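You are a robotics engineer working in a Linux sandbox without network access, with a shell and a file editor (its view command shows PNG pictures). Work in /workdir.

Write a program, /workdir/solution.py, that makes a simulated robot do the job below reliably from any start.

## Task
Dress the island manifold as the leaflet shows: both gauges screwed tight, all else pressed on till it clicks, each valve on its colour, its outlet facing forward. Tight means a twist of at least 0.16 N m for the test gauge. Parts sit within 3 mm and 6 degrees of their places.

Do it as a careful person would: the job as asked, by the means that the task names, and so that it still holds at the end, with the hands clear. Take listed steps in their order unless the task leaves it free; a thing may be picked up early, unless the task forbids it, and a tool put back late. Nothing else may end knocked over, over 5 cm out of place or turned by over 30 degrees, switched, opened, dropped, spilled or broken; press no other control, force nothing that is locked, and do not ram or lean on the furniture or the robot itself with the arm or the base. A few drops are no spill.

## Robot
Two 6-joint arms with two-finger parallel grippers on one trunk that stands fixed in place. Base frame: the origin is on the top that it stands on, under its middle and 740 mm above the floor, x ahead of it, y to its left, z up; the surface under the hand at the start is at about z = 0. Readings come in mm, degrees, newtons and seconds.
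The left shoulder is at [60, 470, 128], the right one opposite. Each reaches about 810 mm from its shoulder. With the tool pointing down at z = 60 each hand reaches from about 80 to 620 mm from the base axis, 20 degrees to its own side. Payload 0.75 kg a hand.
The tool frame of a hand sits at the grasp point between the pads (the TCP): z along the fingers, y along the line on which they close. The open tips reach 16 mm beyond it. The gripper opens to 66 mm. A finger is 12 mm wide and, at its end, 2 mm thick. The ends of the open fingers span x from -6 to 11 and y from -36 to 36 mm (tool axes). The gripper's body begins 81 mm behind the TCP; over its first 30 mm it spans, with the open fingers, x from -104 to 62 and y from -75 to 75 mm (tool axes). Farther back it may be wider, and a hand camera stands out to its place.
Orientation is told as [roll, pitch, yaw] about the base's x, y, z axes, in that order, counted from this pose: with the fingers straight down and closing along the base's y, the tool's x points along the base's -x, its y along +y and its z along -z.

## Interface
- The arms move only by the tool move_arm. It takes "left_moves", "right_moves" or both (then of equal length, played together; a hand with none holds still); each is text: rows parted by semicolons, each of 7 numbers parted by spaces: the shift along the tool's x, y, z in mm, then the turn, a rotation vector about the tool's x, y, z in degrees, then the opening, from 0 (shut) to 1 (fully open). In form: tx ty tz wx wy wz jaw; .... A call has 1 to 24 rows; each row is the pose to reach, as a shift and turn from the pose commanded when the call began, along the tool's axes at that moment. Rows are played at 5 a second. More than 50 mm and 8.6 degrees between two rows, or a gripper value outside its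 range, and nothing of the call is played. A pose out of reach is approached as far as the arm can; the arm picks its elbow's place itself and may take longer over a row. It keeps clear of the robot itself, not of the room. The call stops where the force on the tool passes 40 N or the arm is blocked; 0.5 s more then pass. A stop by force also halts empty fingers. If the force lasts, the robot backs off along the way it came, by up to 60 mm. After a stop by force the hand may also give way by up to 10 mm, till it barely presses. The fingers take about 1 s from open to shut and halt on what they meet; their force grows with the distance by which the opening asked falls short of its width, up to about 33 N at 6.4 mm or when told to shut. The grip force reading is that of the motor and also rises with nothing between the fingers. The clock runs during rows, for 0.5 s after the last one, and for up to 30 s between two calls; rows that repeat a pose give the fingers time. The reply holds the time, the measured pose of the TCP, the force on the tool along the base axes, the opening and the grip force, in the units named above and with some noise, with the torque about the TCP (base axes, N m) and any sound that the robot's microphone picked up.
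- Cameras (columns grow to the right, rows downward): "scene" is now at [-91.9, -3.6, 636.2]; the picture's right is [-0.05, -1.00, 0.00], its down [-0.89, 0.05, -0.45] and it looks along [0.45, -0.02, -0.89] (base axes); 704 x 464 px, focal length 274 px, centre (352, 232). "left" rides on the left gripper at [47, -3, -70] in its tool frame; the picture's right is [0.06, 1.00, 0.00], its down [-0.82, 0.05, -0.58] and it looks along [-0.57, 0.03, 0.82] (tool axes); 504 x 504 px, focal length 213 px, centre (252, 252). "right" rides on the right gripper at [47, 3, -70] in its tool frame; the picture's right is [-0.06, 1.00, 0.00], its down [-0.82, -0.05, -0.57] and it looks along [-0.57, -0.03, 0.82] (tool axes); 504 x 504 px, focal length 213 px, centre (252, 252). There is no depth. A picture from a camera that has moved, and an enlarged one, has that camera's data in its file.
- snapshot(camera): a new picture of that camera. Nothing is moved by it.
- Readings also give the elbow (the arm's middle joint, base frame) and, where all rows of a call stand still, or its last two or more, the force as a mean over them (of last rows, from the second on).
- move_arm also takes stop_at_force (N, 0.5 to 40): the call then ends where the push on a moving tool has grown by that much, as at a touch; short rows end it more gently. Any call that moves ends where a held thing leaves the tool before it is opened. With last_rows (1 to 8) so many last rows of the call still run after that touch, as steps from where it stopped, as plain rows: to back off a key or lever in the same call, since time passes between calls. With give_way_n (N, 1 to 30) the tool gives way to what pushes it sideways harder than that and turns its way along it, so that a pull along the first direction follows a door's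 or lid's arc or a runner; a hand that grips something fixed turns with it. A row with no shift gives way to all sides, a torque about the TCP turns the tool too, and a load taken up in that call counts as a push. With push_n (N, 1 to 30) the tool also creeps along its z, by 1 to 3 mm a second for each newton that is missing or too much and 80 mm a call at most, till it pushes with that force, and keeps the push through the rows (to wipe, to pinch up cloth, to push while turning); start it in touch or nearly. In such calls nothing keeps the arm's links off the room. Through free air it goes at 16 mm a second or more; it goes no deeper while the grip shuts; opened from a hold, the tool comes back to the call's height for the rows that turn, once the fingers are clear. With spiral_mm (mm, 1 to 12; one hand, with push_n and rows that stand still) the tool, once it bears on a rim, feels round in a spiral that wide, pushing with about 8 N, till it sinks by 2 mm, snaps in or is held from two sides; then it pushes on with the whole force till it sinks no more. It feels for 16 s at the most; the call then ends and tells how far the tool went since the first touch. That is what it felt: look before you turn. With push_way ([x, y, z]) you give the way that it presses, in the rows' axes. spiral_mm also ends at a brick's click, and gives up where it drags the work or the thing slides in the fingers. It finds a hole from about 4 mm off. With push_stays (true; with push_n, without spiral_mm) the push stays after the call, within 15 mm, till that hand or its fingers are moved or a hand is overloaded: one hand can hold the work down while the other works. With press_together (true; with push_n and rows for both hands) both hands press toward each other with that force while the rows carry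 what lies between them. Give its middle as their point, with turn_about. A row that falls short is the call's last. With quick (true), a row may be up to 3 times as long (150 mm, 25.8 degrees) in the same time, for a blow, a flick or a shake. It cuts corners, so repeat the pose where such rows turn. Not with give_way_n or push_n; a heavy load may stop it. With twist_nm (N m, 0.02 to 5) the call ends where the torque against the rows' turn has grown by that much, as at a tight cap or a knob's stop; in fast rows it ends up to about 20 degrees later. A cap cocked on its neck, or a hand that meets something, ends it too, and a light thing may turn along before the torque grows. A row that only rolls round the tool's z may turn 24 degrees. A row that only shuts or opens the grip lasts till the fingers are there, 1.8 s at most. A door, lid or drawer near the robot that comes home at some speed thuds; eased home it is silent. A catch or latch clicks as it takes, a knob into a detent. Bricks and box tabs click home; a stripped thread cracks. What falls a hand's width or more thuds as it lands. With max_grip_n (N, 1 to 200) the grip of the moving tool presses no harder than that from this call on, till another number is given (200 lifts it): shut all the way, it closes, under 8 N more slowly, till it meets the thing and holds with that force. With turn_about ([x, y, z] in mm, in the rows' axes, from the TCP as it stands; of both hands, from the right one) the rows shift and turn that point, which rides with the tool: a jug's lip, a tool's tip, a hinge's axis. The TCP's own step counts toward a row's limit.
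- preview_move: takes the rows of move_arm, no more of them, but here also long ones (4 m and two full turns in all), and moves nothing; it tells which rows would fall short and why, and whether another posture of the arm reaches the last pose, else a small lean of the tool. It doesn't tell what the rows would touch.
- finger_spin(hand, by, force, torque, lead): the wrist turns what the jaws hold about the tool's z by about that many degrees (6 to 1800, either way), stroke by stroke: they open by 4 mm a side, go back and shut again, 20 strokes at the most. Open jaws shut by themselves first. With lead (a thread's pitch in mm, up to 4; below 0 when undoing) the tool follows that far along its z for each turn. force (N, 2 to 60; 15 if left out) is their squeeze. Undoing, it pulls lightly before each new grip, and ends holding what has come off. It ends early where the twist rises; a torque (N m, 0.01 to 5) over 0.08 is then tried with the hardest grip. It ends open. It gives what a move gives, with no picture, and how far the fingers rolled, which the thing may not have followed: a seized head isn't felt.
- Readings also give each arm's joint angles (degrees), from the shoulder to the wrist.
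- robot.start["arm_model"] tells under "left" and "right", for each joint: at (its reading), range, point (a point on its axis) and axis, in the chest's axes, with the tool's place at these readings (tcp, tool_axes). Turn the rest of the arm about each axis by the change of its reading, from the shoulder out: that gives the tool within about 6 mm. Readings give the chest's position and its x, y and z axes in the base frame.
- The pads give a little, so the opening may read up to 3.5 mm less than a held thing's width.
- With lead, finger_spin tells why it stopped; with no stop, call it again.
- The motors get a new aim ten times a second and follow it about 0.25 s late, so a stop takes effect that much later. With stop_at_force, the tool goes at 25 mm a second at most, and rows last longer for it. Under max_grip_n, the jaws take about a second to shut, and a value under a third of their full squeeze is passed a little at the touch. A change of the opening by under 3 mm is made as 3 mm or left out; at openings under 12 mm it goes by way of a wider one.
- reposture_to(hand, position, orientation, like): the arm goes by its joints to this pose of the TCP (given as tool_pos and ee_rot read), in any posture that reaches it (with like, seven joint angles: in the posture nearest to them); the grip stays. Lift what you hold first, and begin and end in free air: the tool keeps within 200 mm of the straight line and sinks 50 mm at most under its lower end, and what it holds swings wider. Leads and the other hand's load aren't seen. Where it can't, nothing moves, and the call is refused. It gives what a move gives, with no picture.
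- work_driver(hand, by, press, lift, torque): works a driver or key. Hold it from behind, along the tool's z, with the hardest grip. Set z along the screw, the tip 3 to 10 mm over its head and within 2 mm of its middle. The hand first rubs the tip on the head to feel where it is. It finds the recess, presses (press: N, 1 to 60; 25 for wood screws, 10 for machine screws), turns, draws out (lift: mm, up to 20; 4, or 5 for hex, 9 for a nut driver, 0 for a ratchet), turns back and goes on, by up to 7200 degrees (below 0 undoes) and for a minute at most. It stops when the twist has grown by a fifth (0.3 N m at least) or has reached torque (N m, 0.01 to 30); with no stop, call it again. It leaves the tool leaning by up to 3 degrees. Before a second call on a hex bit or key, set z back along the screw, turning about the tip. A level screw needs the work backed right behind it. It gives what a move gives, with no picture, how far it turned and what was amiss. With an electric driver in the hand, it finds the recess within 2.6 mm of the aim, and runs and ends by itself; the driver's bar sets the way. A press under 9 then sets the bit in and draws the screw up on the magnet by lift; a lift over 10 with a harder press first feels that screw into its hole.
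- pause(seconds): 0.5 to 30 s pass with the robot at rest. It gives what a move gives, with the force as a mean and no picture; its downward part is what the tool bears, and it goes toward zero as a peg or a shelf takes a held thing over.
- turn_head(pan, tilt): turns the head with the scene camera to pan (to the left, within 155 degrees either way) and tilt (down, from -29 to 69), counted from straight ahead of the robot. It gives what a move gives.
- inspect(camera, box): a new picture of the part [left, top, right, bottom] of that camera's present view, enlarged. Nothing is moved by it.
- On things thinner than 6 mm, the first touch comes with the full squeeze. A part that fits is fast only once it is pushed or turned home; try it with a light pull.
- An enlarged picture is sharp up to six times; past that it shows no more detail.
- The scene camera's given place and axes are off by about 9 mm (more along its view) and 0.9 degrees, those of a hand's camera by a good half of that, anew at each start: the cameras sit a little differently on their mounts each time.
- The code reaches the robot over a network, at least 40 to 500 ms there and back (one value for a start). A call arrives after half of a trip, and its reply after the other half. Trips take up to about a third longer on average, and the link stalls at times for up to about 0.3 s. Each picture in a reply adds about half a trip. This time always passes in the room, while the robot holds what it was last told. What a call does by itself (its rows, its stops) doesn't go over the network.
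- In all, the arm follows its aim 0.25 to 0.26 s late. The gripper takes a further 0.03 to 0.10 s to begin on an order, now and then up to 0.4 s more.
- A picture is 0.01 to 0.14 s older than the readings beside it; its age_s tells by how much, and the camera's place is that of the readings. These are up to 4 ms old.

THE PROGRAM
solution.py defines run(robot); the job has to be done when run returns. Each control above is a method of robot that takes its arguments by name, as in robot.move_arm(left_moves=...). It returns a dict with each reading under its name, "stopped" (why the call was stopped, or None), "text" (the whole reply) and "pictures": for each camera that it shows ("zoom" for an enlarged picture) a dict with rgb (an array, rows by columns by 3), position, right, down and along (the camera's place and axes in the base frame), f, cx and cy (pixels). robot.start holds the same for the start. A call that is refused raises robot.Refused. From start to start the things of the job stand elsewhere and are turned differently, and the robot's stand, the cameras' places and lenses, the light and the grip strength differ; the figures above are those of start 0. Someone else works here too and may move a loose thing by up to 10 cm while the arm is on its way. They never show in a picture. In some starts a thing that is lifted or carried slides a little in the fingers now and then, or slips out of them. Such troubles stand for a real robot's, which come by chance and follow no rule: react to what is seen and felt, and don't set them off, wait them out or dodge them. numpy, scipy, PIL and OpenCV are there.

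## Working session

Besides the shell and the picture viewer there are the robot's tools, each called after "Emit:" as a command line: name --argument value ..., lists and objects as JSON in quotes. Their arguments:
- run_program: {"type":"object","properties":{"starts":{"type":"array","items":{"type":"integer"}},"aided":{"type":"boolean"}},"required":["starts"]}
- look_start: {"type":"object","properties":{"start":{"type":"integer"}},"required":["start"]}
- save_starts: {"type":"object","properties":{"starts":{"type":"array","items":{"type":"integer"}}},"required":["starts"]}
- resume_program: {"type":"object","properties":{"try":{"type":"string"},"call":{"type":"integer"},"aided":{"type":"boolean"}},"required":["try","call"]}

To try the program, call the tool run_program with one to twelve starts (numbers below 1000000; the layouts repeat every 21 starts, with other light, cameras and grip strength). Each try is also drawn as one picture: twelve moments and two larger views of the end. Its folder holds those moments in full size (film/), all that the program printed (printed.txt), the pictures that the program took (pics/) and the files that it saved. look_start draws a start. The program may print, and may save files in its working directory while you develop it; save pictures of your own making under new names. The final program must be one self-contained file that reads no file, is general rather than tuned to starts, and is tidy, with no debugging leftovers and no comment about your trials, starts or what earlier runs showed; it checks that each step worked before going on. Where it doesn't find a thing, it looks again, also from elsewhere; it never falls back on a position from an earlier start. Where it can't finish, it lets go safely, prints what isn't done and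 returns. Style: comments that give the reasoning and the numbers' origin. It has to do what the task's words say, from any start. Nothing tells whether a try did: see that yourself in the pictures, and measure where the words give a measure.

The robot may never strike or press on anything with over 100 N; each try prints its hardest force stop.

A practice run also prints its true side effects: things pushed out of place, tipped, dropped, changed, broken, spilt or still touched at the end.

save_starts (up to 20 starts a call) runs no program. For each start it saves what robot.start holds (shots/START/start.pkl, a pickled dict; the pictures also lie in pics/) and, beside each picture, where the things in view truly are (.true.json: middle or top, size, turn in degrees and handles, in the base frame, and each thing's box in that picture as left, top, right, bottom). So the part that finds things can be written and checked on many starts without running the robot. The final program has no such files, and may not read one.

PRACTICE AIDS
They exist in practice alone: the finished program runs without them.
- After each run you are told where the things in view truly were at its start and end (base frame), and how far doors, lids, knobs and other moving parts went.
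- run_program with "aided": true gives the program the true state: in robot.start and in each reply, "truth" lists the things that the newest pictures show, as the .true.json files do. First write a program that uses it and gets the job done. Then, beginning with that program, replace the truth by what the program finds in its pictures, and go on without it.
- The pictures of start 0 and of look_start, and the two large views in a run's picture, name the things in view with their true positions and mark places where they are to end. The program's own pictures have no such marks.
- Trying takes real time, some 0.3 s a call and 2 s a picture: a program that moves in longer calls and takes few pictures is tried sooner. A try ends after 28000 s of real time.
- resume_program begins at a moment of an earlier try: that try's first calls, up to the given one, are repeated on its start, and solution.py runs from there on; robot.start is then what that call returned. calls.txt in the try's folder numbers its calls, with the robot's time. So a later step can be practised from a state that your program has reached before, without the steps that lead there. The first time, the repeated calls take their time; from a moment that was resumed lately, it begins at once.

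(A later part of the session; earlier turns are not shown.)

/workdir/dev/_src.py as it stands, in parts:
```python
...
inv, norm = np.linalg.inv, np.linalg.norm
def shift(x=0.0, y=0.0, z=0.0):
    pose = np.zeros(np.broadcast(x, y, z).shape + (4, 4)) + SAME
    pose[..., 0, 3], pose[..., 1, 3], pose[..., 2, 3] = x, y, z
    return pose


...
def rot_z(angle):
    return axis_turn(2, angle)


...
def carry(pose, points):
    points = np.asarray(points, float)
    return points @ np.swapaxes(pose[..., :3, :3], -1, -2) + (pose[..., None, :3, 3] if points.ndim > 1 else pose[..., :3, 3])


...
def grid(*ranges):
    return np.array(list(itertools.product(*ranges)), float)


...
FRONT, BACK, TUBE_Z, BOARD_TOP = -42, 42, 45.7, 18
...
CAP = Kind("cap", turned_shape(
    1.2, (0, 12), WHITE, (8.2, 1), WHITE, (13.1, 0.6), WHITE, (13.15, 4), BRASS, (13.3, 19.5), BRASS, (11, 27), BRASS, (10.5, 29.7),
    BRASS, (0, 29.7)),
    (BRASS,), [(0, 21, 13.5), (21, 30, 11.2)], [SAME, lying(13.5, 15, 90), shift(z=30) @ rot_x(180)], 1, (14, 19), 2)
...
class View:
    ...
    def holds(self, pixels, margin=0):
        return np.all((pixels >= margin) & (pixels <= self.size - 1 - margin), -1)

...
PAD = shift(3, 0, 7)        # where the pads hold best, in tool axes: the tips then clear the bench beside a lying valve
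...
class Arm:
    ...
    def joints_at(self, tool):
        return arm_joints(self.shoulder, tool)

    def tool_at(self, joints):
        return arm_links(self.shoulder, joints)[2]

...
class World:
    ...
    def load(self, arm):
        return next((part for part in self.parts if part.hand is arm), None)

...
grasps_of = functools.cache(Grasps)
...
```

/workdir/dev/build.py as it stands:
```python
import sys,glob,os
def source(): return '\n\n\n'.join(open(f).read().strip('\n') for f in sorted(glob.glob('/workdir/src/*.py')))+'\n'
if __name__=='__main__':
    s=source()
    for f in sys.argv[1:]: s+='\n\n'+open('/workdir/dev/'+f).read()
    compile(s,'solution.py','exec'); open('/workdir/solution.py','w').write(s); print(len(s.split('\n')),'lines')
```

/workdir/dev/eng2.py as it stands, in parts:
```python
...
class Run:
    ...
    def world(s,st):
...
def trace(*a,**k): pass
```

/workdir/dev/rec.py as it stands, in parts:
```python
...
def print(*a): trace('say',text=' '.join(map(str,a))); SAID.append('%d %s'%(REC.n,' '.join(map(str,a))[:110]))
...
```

```bash
cd /workdir/dev; export OMP_NUM_THREADS=1 OPENBLAS_NUM_THREADS=1; cat ../src/d_see.py; sed -n 1,48p ../src/c_things.py
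```

```text
# --------------------------------------------------------------------------------------------------
# Seeing: a picture's colours are read as materials, and shapes are fitted to it.
# --------------------------------------------------------------------------------------------------

WOOD_TINT = np.array([1.0, 0.825, 0.635], np.float32)       # the bench top, measured against the leaflet's white
BIN_LOW, BIN_STEP, BIN_COUNT = np.array([0.05, 0.0, -2.6]), np.array([0.008, 0.008, 0.15]), np.array([96, 90, 26])


def colour_features(colour):
    """Share of red, share of blue and log brightness. The small floor calms the grain in dark pixels."""
    total = colour.sum(-1) + 0.09
    return np.stack([(colour[..., 0] + 0.03) / total, (colour[..., 2] + 0.03) / total, np.log(total / 2.55)], -1)


def colour_bins(colour):
    cell = np.clip(((colour_features(colour) - BIN_LOW) / BIN_STEP).astype(np.int32), 0, BIN_COUNT - 1)
    return (cell[..., 0] * BIN_COUNT[1] + cell[..., 1]) * BIN_COUNT[2] + cell[..., 2]


def likelihood_table():
    """Log likelihood of each colour bin under each material. WOOD and OTHER stand for any background."""
    centres = BIN_LOW + (np.indices(BIN_COUNT).reshape(3, -1).T + 0.5) * BIN_STEP
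    density = np.zeros((OTHER + 1, len(centres)))
    for material, weight, mean, spread, (a, b, c) in COLOURS:
        covariance = np.outer(spread, spread) * [[1, a, b], [a, 1, c], [b, c, 1]]
        square = np.sum((centres - mean) @ inv(covariance) * (centres - mean), 1)
        density[material] += weight * np.exp(-square / 2) / np.sqrt(np.linalg.det(2 * np.pi * covariance))
    clutter = density[:OTHER].mean(0)
    density[WOOD] = density[OTHER] = 0.8 * density[WOOD] + 0.1 * density[BOARD] + 0.05 * density[BLACK] + 0.05 * clutter
    return np.log(density + 0.15).astype(np.float32)


LIKELIHOOD = likelihood_table()
LIKELIEST = LIKELIHOOD.argmax(0)
EVIDENCE = np.clip(LIKELIHOOD - LIKELIHOOD[WOOD], -2, 2) / 2     # for a material against the background, -1 to 1


def camera_pose(picture):
    axes = np.array([picture["right"], picture["down"], picture["along"]], float).T
    return from_step([*picture["position"], *Rotation.from_matrix(axes).as_rotvec(degrees=True)])


class View:
    """A picture, where it was taken from, and the robot's own parts that may stand in it."""

    def __init__(self, picture, pose, wood_rgb, screens=()):
        self.pose, self.screens = pose, list(screens)
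        self.focal, self.centre = picture["f"], np.array([picture["cx"], picture["cy"]]) - 0.5
        self.colour = cv2.GaussianBlur(picture["rgb"].astype(np.float32), (0, 0), 0.7) * (WOOD_TINT / np.float32(wood_rgb))
        self.size = np.array(self.colour.shape[1::-1])
        self.bins = colour_bins(self.colour)
        self.uncover()

    @property
    def eye(self):
        return self.pose[:3, 3]

    def project(self, points):
        local = (points - self.eye) @ self.pose[:3, :3]
        return self.focal * local[..., :2] / np.maximum(local[..., 2:], 1e-3) + self.centre

    def rays(self, pixels):
        return unit(np.c_[(pixels - self.centre) / self.focal, np.ones(len(pixels))]) @ self.pose[:3, :3].T

    def holds(self, pixels, margin=0):
        return np.all((pixels >= margin) & (pixels <= self.size - 1 - margin), -1)

    def on_level(self, pixels, height):
        rays = self.rays(pixels)
        return self.eye + rays * (height - self.eye[2]) / np.minimum(rays[:, 2:], -1e-3)

    def cover(self, things, nearer=0, but=None):
        """Note, for every fourth pixel, how far away the things block the sight; less nearer, but not on one material."""
        columns, rows = np.meshgrid(*(np.arange(2, size + 2, 4) for size in self.size))
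        depth, material, _ = cast_all(things, self.eye, self.rays(np.c_[columns.ravel(), rows.ravel()] - 0.5))
        self.depth = np.minimum(self.depth, (depth - nearer * (material != but)).reshape(rows.shape))

    def uncover(self):
        self.depth = np.full((self.size[::-1] + 3) // 4, np.inf)

    def per_mm(self, point):
        return self.focal / max((point - self.eye) @ self.pose[:3, 2], 20)


def placed(group, pose):
    return [(shape, pose @ local) for shape, local in group]


def expected_edges(things, view, others):
    """Where edges between two materials should show: points, picture normals and both materials."""
    points, ways = [], []
    for shape, pose in things:
        local, way = shape.contour(carry(inv(pose), view.eye))
        points.append(carry(pose, local))
        ways.append(way @ pose[:3, :3].T * shape.spacing)
    points, ways = np.concatenate(points), np.concatenate(ways)
    pixels = view.project(points)
    along = view.project(points + ways) - pixels
    # Samples closer than 3 px tell nothing new: thin them out evenly.
    keep = view.holds(pixels, 4) & (np.arange(len(points)) * 0.618034 % 1 < norm(along, axis=1) / 3)
    points, ways, pixels, normals = points[keep], ways[keep], pixels[keep], unit(along[keep] @ [[0, 1], [-1, 0]])
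    beside = pixels[:, None] + normals[:, None] * np.array([-2.2, -0.6, 0.6, 2.2])[:, None]
    hits = cast_all(things + others + view.screens, view.eye, view.rays(beside.reshape(-1, 2)))
    depth, material, owner = (values.reshape(-1, 4) for values in hits)
    material[material == OTHER] = WOOD
    front = np.where(depth[:, 1] < depth[:, 2], 1, 2)[:, None]
    distance = norm(points - view.eye, axis=1)
    # Beside an edge that runs along the line of sight, the depth changes that much faster.
    slant = np.maximum(np.sin(np.radians(angle_between(ways, points - view.eye))), 0.2)
    shows = ((np.abs(np.take_along_axis(depth, front, 1)[:, 0] - distance) * slant < 2 + 6 * np.sqrt(distance / view.focal))
             & (np.take_along_axis(owner, front, 1)[:, 0] < len(things)) & ((distance - depth.min(1)) * slant < 14)
             & (material[:, 0] == material[:, 1]) & (material[:, 2] == material[:, 3]) & (material[:, 1] != material[:, 2]))
    return points[shows], normals[shows], material[shows, 1:3]


def find_edges(view, pixels, normals, materials, reach):
    """Search up to reach px along each normal for a colour step between the two materials; NaN for none."""
    steps = np.arange(-reach - 3, reach + 4)
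    line = pixels[:, None] + normals[:, None] * steps[:, None]
    aside = (normals @ [[0, 1.2], [-1.2, 0]])[:, None]
    colour = sum(cv2.remap(view.colour, np.float32(line + side * aside), None, cv2.INTER_LINEAR,
                           borderMode=cv2.BORDER_REPLICATE) for side in (-1, 0, 1)) / 3
    bins = colour_bins(colour)
    vote = np.clip(LIKELIHOOD[materials[:, :1], bins] - LIKELIHOOD[materials[:, 1:], bins], -2, 2) / 2
    before = (vote[:, :-6] + vote[:, 1:-5]) / 2
    after = (vote[:, 5:-1] + vote[:, 6:]) / 2
    slope = norm(colour[:, 2:] - colour[:, :-2], axis=2)
    left, here, right = slope[:, 1:-3], slope[:, 2:-2], slope[:, 3:-1]
    score = before - after + here / (here.max(1, keepdims=True) + 0.02) - 0.7 * (steps[3:-3] / reach) ** 2
    score[(here < left) | (here < right) | (here < 0.04) | (before - after < 0.7)] = -np.inf
    rows, best = np.arange(len(pixels)), score.argmax(1)
    left, here, right = left[rows, best], here[rows, best], right[rows, best]
    offset = best - reach + 0.5 * (left - right) / np.minimum(left - 2 * here + right, -1e-6)
    return np.where(np.isfinite(score[rows, best]), offset, np.nan)


class Fit:
    """pose; share of the expected edges that were found in place; their number; the step's covariance."""

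    def __init__(self, pose, share, count, covariance):
        self.pose, self.share, self.count, self.covariance = pose, share, count, covariance

    @property
    def doubt(self):
        return np.sqrt(np.diag(self.covariance))


def fit_edges(group, pose, views, others, frame, sigma, reaches, spin=True):
    """Move a rigid group of shapes from pose till its edges lie on those in the views.

    sigma is how far it may be off: three shifts along and three turns about the axes of frame. reaches are the search
    lengths of the rounds, in mm at the group. Without spin, it isn't turned about its own z."""
    first, step, prior = pose, np.zeros(6), np.diag(1 / np.square(sigma, dtype=float))
    if not spin:
        axis = pose[:3, 2] @ frame[:3, :3]
        prior[3:, 3:] += 1e4 * np.outer(axis, axis)
    information, share, count = prior, 0.0, 0
    for reach_mm in reaches:
        found, expected = [], 0
        for view in views:
            points, normals, materials = expected_edges(placed(group, pose), view, others)
            if len(points) < 6:
                continue
            pixels = view.project(points)
            scale = view.focal / np.median(norm(points - view.eye, axis=1))
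            reach = int(np.clip(np.ceil(reach_mm * scale), 2, 40))
            offset = find_edges(view, pixels, normals, materials, reach)
            hit = np.isfinite(offset)
            expected += len(points)
            # An edge is good to half a pixel, and the shapes to 0.12 mm.
            found.append((view, carry(inv(pose), points[hit]), normals[hit], np.sum(pixels * normals, 1)[hit] + offset[hit],
                          np.hypot(0.5, 0.12 * scale), reach))
        if not expected:
            break
        for tighten in (2, 3, 5, 8):
            moved = frame @ from_step(step)
            information, pull, count = prior.copy(), -prior @ step, 0
            for view, local, normals, target, noise, reach in found:
                points = carry(pose, local)
                miss = target - np.sum(view.project(points) * normals, 1)
                seen = (points - view.eye) @ view.pose[:3, :3]
                slope = np.c_[normals, -np.sum(normals * seen[:, :2], 1) / seen[:, 2]] * view.focal / seen[:, 2:]
                slope = slope @ view.pose[:3, :3].T @ frame[:3, :3]
                jacobian = np.c_[slope, np.radians(np.cross((points - moved[:3, 3]) @ frame[:3, :3], slope))]
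                width = max(reach / tighten, 1.3 * noise)
                # Neighbouring samples err alike: count about four as one.
                weight = 1 / (1 + (miss / width) ** 2) ** 2 / (4 * noise ** 2)
                information += jacobian.T @ (jacobian * weight[:, None])
                pull += jacobian.T @ (weight * miss)
                count += np.sum(np.abs(miss) < 2.5 * noise)
            step = step + np.linalg.solve(information, pull)
            pose = frame @ from_step(step) @ inv(frame) @ first
        share = count / expected
    return Fit(pose, share, count, np.linalg.inv(information))


def skin(shape, eye, rays_across):
    """Points spread evenly over the shape as seen from eye, their materials and the mm2 that each stands for."""
    way = unit(shape.middle - eye)
    across = unit(np.cross(way, np.eye(3)[np.abs(way).argmin()]))
    pitch = 2.2 * shape.radius / rays_across
    cells = grid(span(1.1 * shape.radius, pitch), span(1.1 * shape.radius, pitch))
    rays = unit(shape.middle + cells[:, :1] * across + cells[:, 1:] * np.cross(way, across) - eye)
    depth, material = shape.cast(eye, rays)
    keep = np.isfinite(depth) & (material != OTHER) & (material != BOARD)
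    return eye + rays[keep] * depth[keep, None], material[keep], pitch ** 2


@functools.cache
def far_skin(shape, direction):
    return skin(shape, shape.middle + 500 * unit(np.array(direction)), 20)


def skin_in_view(shape, pose, view):
    """The same for a small thing, in the base frame; kept for directions some 14 degrees apart."""
    direction = unit(carry(inv(pose), view.eye) - shape.middle)
    points, materials, area = far_skin(shape, tuple(np.round(4 * direction)))
    return carry(pose, points), materials, area


def evidence(view, points, materials):
    """For each point, how much its pixel speaks for its material (0 where it can't be seen), and whether it can."""
    pixels = view.project(points)
    column, row = np.moveaxis(np.clip(pixels + 0.5, 0, view.size - 1).astype(int), -1, 0)
    shows = view.holds(pixels) & (norm(points - view.eye, axis=-1) < view.depth[row // 4, column // 4] + 3)
    return EVIDENCE[materials, view.bins[row, column]] * shows, shows


# --------------------------------------------------------------------------------------------------
# The things of the job. All sizes are measured from close pictures.
# A part's frame: the origin is in its mouth, z runs along its axis, x along a valve's outlet.
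# The manifold's frame: the origin is under the board's middle, x points away from the outlets' side.
# --------------------------------------------------------------------------------------------------

FRONT, BACK, TUBE_Z, BOARD_TOP = -42, 42, 45.7, 18
ELBOW_Y, NIPPLE_Y, STUB_Y = 150, 90, (25, -35, -95, -155)
ELBOW_TOP, NIPPLE_TOP, STUB_TOP = 89.6, 78.8, 87.4


def manifold_shape():
    shape = Shape(3).box(SAME, (-89, 89), (-200, 200), (0, BOARD_TOP), BOARD)
    for label in ((124.8, 174.9), (-115.1, 15)):
        shape.box(SAME, (-86.7, -69.5), label, (BOARD_TOP, BOARD_TOP + 0.2), WHITE)
    for x, ring, sleeves in ((FRONT, BLUE, (None, BLUE, GREEN, WHITE)), (BACK, RED, (None, RED, YELLOW, None))):
        tube = shift(x, 0, TUBE_Z) @ rot_x(-90)
        shape.turned(tube, (0, -182.4), COPPER, (15.2, -182.4), COPPER, (15.2, -173.3), COPPER, (13.9, -173.3), COPPER,
                     (13.9, 134), BRASS, (16.2, 134), BRASS, (16.2, 175.3), BRASS, (0, 175.3))
        for y in (119.5, -125.2):                                   # clamps on their rails
            shape.box(shift(x, y), (-24, 24), (-8, 8), (BOARD_TOP, BOARD_TOP + 10), OTHER)
            shape.turned(tube, (13.9, y - 6.5), STEEL, (15.2, y - 6.5), STEEL, (15.2, y + 6.5), STEEL, (13.9, y + 6.5))
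        shape.turned(shift(x, ELBOW_Y), (16, TUBE_Z), BRASS, (16, 61.7), BRASS, (17.1, 62.7), BRASS, (17.1, 86.7), BRASS,
                     (15, 86.7), ring, (15, ELBOW_TOP), ring, (11.3, ELBOW_TOP), ring, (0, 77.6))
        shape.hexagon(shift(x, NIPPLE_Y), 21.7, 55.7, 65.5, BRASS)
        shape.turned(shift(x, NIPPLE_Y), (7.8, 65.5), BRASS, (7.8, 77.3), BRASS, (4, NIPPLE_TOP), OTHER, (0, NIPPLE_TOP))
        for y, colour in zip(STUB_Y, sleeves):
            shape.turned(shift(x, y), (10.5, TUBE_Z), colour or COPPER, (10.5, 63.8), COPPER, (11.5, 63.8), COPPER, (11.5, 65.3),
                         COPPER, (7.6, 65.3), COPPER, (7.6, 86.6), COPPER, (6.8, STUB_TOP), COPPER, (6.05, STUB_TOP), BLACK,
                         (0, STUB_TOP))
            if colour:
                shape.turned(tube, (14.7, y - 16.4), colour, (14.7, y + 16.4))
                shape.box(shift(x, y, TUBE_Z), (-15, -14.8), (-17, 17), (-5.5, 5.5), WHITE)
    return shape.done()


MANIFOLD = manifold_shape()
MANIFOLD_SOLIDS = [box_solid(SAME, (-89, 89), (-200, 200), (0, BOARD_TOP))] + [
    solid for x in (FRONT, BACK) for solid in (
        Solid(shift(x, 0, TUBE_Z) @ rot_x(-90), -183, 176, 16.2), Solid(shift(x, ELBOW_Y), TUBE_Z, ELBOW_TOP, 17.1),
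        Solid(shift(x, NIPPLE_Y), TUBE_Z, NIPPLE_TOP, 11), *(Solid(shift(x, y), TUBE_Z, STUB_TOP, 9) for y in STUB_Y))]

# The leaflet leans on a stand; its frame is under the middle of the sheet's foot.
LEAFLET_SHEET = shift(z=3) @ rot_y(30)
LEAFLET = Shape(6).box(LEAFLET_SHEET, (0, 2), (-210, 210), (0, 302), WHITE).done()
LEAFLET_SOLIDS = [box_solid(LEAFLET_SHEET, (-3, 110), (-213, 213), (-3, 305))]

# The pipes stand in a wooden block; its frame is midway between them, y along their line.
```

```bash
cd /workdir/dev; export OMP_NUM_THREADS=1 OPENBLAS_NUM_THREADS=1; cat > t54.py <<'E'
from eng2 import *
r=Run('029_start37')
print(r.L[691]['text'][:900]); print(r.L[691]['args'])
print(r.L[696]['text'], r.L[696]['taken'])
import collections,re
C=collections.Counter()
g=grasps_of(CAP); i=np.flatnonzero((g.tilt==30)&(g.spin==75))[0]
tool=shift(93.2,-347.2)@rot_z(7)@g.holds[i]
out=[]
for d in sorted(glob.glob('/workdir/runs/02[6-9]_*')):
    if not os.path.exists(d+'/trace.pkl'): continue
    R=Run(d); w=R.world(R.views[-1]['state']); a=w.arms[1]
    rd=a.tool_at(a.joints_at(tool)-a.offsets)
    out.append(norm(carry(rd,(7,0,16))[:2]-(60,-470))-norm(carry(tool,(7,0,16))[:2]-(60,-470)))
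    for e in R.L:
        if 'reach' in e['text'] or 'short' in e['text'] or 'meet' in e['text']:
            C[os.path.basename(d),e['n'],e['stack'][-3],[l for l in e['text'].split('\n') if 'reach' in l or 'short' in l or 'meet' in l][0][:120]]+=1
print(np.sort(out).round(1))
for k in C: print(k)
E
python3 t54.py | cut -c1-400 | head -70
```

```text
time: 1298.9
left_tool_pos: [270.2, 492.6, 282.6]
left_ee_rot: [-2.9, -1.1, -1.8]
left_force: [0.0, -0.4, 0.9]
left_wrist_torque: [0.0, 0.03, 0.02]
left_finger_gap: 41.8
left_gripper_force: 0.1
left_joint angles: [-9.0, -27.3, 0.0, 105.7, 3.1, 101.1, -10.3]
left_elbow: [-24.1, 457.0, 422.2]
right_tool_pos: [22.6, 82.2, 15.2]
right_ee_rot: [14.8, 43.3, 18.1]
right_force: [1.1, 3.1, 4.1]
right_wrist_torque: [-0.22, 0.02, 0.2]
right_finger_gap: 33.8
right_gripper_force: 0.0
right_joint angles: [79.1, 52.6, 0.0, 58.3, 45.5, 80.8, 54.4]
right_elbow: [111.9, -199.9, 262.9]
right hand out of reach, approached as far as the arm can: row 7 (row 7: the arm would meet the robot's body; short by 7.0 mm and 0.0 degrees)
right joints allow a turn about the tool's z of: [0.0, -110.0]
chest position: [0.0, -0.0, 128.0]
chest axes: [[1.0, 0.0, 0.0], [0.0, 1.0, 0.0], [0.0, 0.0, 1.0]]
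head pan, tilt: [-1.6
{'right_moves': '0.337 0.399 6.946 -0.006 0.040 -0.052 0.505;0.682 0.694 13.897 -0.009 0.071 -0.099 0.505;1.037 0.885 20.850 -0.008 0.093 -0.142 0.505;1.398 0.972 27.806 -0.004 0.106 -0.181 0.505;1.764 0.953 34.761 0.004 0.109 -0.217 0.505;2.136 0.827 41.716 0.017 0.104 -0.249 0.505;2.511 0.595 48.667 0.033 0.089 -0.278 0.505;2.511 0.595 48.667 0.033 0.089 -0.278 0.505'}
taken Traceback (most recent call last):
  File "/workdir/dev/t54.py", line 12, in <module>
    R=Run(d); w=R.world(R.views[-1]['state']); a=w.arms[1]
                        ~~~~~~~^^^^
IndexError: list index out of range
```

```bash
cd /workdir/dev; export OMP_NUM_THREADS=1 OPENBLAS_NUM_THREADS=1; sed -i "s/R=Run(d); w=/R=Run(d)\n    if not R.views: continue\n    w=/; /^print(r.L\[691\]/d" t54.py; python3 t54.py | cut -c1-300 | head -50
```

```text
taken 
[-7.3 -7.2 -6.  -5.8 -5.2 -2.7 -2.3 -2.1 -2.  -1.3 -1.2  0.8  1.1  2.1  2.4  2.5  2.7  2.7  3.8  3.8  4.3  5.1  5.2  5.5  5.6  6.8  6.9  6.9]
('026_start16', 742, 'reach_for', "left hand out of reach, approached as far as the arm can: row 4 (row 4: the arm would meet the robot's body; short by 5.")
('029_start37', 692, 'reach_for', "right hand out of reach, approached as far as the arm can: row 7 (row 7: the arm would meet the robot's body; short by 7")
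```

```bash
cd /workdir/dev; export OMP_NUM_THREADS=1 OPENBLAS_NUM_THREADS=1; cat > t55.py <<'E'
from eng2 import *
P=grid((FRONT,BACK),range(-175,176,25),[TUBE_Z])
rows=[];off=[]
for d in sorted(glob.glob('/workdir/runs/02[6-9]_*')):
    if not os.path.exists(d+'/trace.pkl'): continue
    R=Run(d); last=None; kind=None; what=None
    for t in R.T:
        if t['tag']=='do': kind,what=t['kind'],t['what']
        if t['tag']=='view' and t['camera']!='scene': last=t
        if t['tag']=='held' and what=='fit_part':
            p=carry(inv(t['grip']),PAD[:3,3]); off.append((norm(p[:2]),kind,os.path.basename(d),t['n']))
        if t['tag']=='sight':
            loc=carry(inv(last['pose'])@t['pose'],P); u=loc[:,:2]/np.maximum(loc[:,2:],1e-3)
            inn=(np.abs(u).max(1)<1.12)
            rows.append((t['near'][1],inn.sum(),norm(t['doubt'][:3]),os.path.basename(d),t['n'],kind,what,last['camera']))
rows.sort(key=lambda r:r[0])
seen=set()
for r in rows:
    if (r[3],r[5]) not in seen and r[0]<170: seen.add((r[3],r[5])); print(r)
import collections
by=collections.defaultdict(list)
for r in rows: by[int(r[1])].append(r[0])
for k in sorted(by): print(k,len(by[k]),np.percentile(by[k],[0,10,50]))
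off.sort(reverse=True); seen=set()
for o in off:
    if o[0]>5.5 and o[1:3] not in seen: seen.add(o[1:3]); print(o)
E
python3 t55.py | cut -c1-200 | sed 's/np.int64//g; s/np.float64//g' | head -100
```

```text
((15), (1), (4.607713283868817), '029_start41', 1028, 'blue handwheel', 'fit_part', 'left')
((97), (9), (0.8410893112030907), '029_start53', 373, 'arrester', 'fit_part', 'right')
((131), (30), (0.7047963154374752), '028_start29', 318, 'arrester', 'fit_part', 'left')
((139), (15), (0.586201160029009), '028_start33', 1370, 'gauge', 'fit_part', 'left')
((142), (13), (0.716552686161118), '029_start25', 396, 'arrester', 'fit_part', 'right')
((150), (14), (0.4612947479414642), '028_start36', 631, 'arrester', 'fit_part', 'right')
((150), (28), (0.5205890780873382), '029_start24', 343, 'arrester', 'fit_part', 'right')
((152), (14), (0.5169830464128725), '026_start5', 426, 'arrester', 'fit_part', 'right')
((154), (20), (0.3929143663764951), '026_start3', 875, 'red handwheel', 'fit_part', 'right')
((154), (24), (0.9489566185062966), '029_start24', 530, 'yellow valve', 'fit_part', 'right')
((157), (30), (1.2813667337000356), '028_start35', 663, 'cap', 'press_on_top', 'right')
((160), (21), (0.3490022434012846), '026_start5', 834, 'red handwheel', 'fit_part', 'right')
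((165), (13), (0.4706670368848388), '029_start26', 333, 'arrester', 'fit_part', 'right')
((168), (14), (0.4485651550208904), '029_start40', 345, 'arrester', 'fit_part', 'right')
0 1 [170. 170. 170.]
1 20 [15.  19.9 24.5]
2 1 [186. 186. 186.]
3 1 [93. 93. 93.]
4 1 [166. 166. 166.]
5 2 [ 57.   72.3 133.5]
6 1 [322. 322. 322.]
7 41 [229. 272. 300.]
8 5 [313. 329. 371.]
9 55 [ 97.  284.4 372. ]
10 10 [293.  293.9 303.5]
11 12 [106. 109. 352.]
12 5 [137. 153. 357.]
13 32 [142.  154.1 312. ]
14 42 [139.  154.5 380.5]
15 72 [139.  182.5 318. ]
16 76 [202.  214.5 310.5]
17 119 [229.  286.8 357. ]
18 61 [270. 349. 417.]
19 109 [257.  305.8 390. ]
20 87 [154.  192.2 435. ]
21 85 [160.  299.2 397. ]
22 180 [174.  221.8 307. ]
23 147 [163. 300. 326.]
24 71 [154. 288. 379.]
25 108 [210.  294.  357.5]
26 72 [188.  273.4 391.5]
27 78 [194. 301. 416.]
28 116 [150.  264.5 387. ]
29 102 [185.  293.2 464.5]
30 606 [131.  248.  372.5]
((6.595098243789927), 'arrester', '029_start41', 386)
```

```bash
cd /workdir/dev; export OMP_NUM_THREADS=1 OPENBLAS_NUM_THREADS=1; rm -rf ../src_v1; cp -r ../src ../src_v3; cat ed.py; cat ../src/a_geom.py; python3 - <<'E'
import pickle
L=pickle.load(open('/workdir/runs/029_start37/log.pkl','rb'))
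print({k:v for k,v in L[696].items() if k not in('pics',)}, L[696]['pics'])
E
```

```text
def sub(p,a,b):
    p='/workdir/src/'+p; s=open(p).read(); assert s.count(a)==1,(p,a,s.count(a)); open(p,'w').write(s.replace(a,b))
def between(p,a,b,new):
    p='/workdir/src/'+p; s=open(p).read(); assert s.count(a)==1,(p,a,s.count(a)); i=s.index(a); j=s.index(b,i) if b else len(s); open(p,'w').write(s[:i]+new+s[j:])
import collections
import contextlib
import functools
import itertools

import cv2
import numpy as np
from scipy.optimize import least_squares
from scipy.spatial.transform import Rotation


class Trouble(Exception):
    """A step did not work out; the job makes the arms safe, looks again and tries anew."""


# --------------------------------------------------------------------------------------------------
# Poses: 4 x 4 matrices, or stacks of them. Lengths are in mm, angles in degrees, forces in N.
# --------------------------------------------------------------------------------------------------

X, Y, Z = np.eye(3)
SAME = np.eye(4)
inv, norm = np.linalg.inv, np.linalg.norm


def shift(x=0.0, y=0.0, z=0.0):
    pose = np.zeros(np.broadcast(x, y, z).shape + (4, 4)) + SAME
    pose[..., 0, 3], pose[..., 1, 3], pose[..., 2, 3] = x, y, z
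    return pose


def axis_turn(axis, angle):
    i, j = (axis + 1) % 3, (axis + 2) % 3
    pose = np.zeros(np.shape(angle) + (4, 4)) + SAME
    pose[..., i, i] = pose[..., j, j] = np.cos(np.radians(angle))
    pose[..., j, i] = np.sin(np.radians(angle))
    pose[..., i, j] = -pose[..., j, i]
    return pose


def rot_x(angle):
    return axis_turn(0, angle)


def rot_y(angle):
    return axis_turn(1, angle)


def rot_z(angle):
    return axis_turn(2, angle)


def from_step(step):
    """The pose of a step: a shift and a rotation vector, as in a row of move_arm."""
    step = np.asarray(step, float)
    pose = shift(*step.T[:3])
    pose[..., :3, :3] = Rotation.from_rotvec(step[..., 3:], degrees=True).as_matrix()
    return pose


def to_step(pose):
    return np.concatenate([pose[..., :3, 3], Rotation.from_matrix(pose[..., :3, :3]).as_rotvec(degrees=True)], -1)


def carry(pose, points):
    points = np.asarray(points, float)
    return points @ np.swapaxes(pose[..., :3, :3], -1, -2) + (pose[..., None, :3, 3] if points.ndim > 1 else pose[..., :3, 3])


def unit(vector):
    return vector / np.maximum(norm(vector, axis=-1, keepdims=True), 1e-9)


def angle_between(a, b):
    return np.degrees(np.arccos(np.clip(np.sum(unit(a) * unit(b), -1), -1, 1)))


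def bearing(x, y):
    return np.degrees(np.arctan2(y, x))


def wrap(angle):
    return (angle + 180) % 360 - 180


def grid(*ranges):
    return np.array(list(itertools.product(*ranges)), float)


def span(half, step):
    return np.arange(-round(half / step), round(half / step) + 1) * step


{'stopped': None, 'text': 'taken', 'taken': '', 'n': 697, 'name': 'snapshot', 'args': {'camera': 'left'}, 'tag': '', 'stack': ['dress', 'fill', 'attempt', 'next_move', 'next_move', 'start_on', 'fetch', 'g', 'take', 'reach_for', 'look']} {'left': {'position': array([ 28., 142., 124.]), 'right': array([ 0.1548, -0.8606,  0.4853]), 'down': array([-0.9183,  0.0558,  0.3919]), 'along': array([-0.3644, -0.5064, -0.7816]), 'f': 212.9, 'cx': 252.0, 'cy': 252.0, 'age_s': 0.046}}
```

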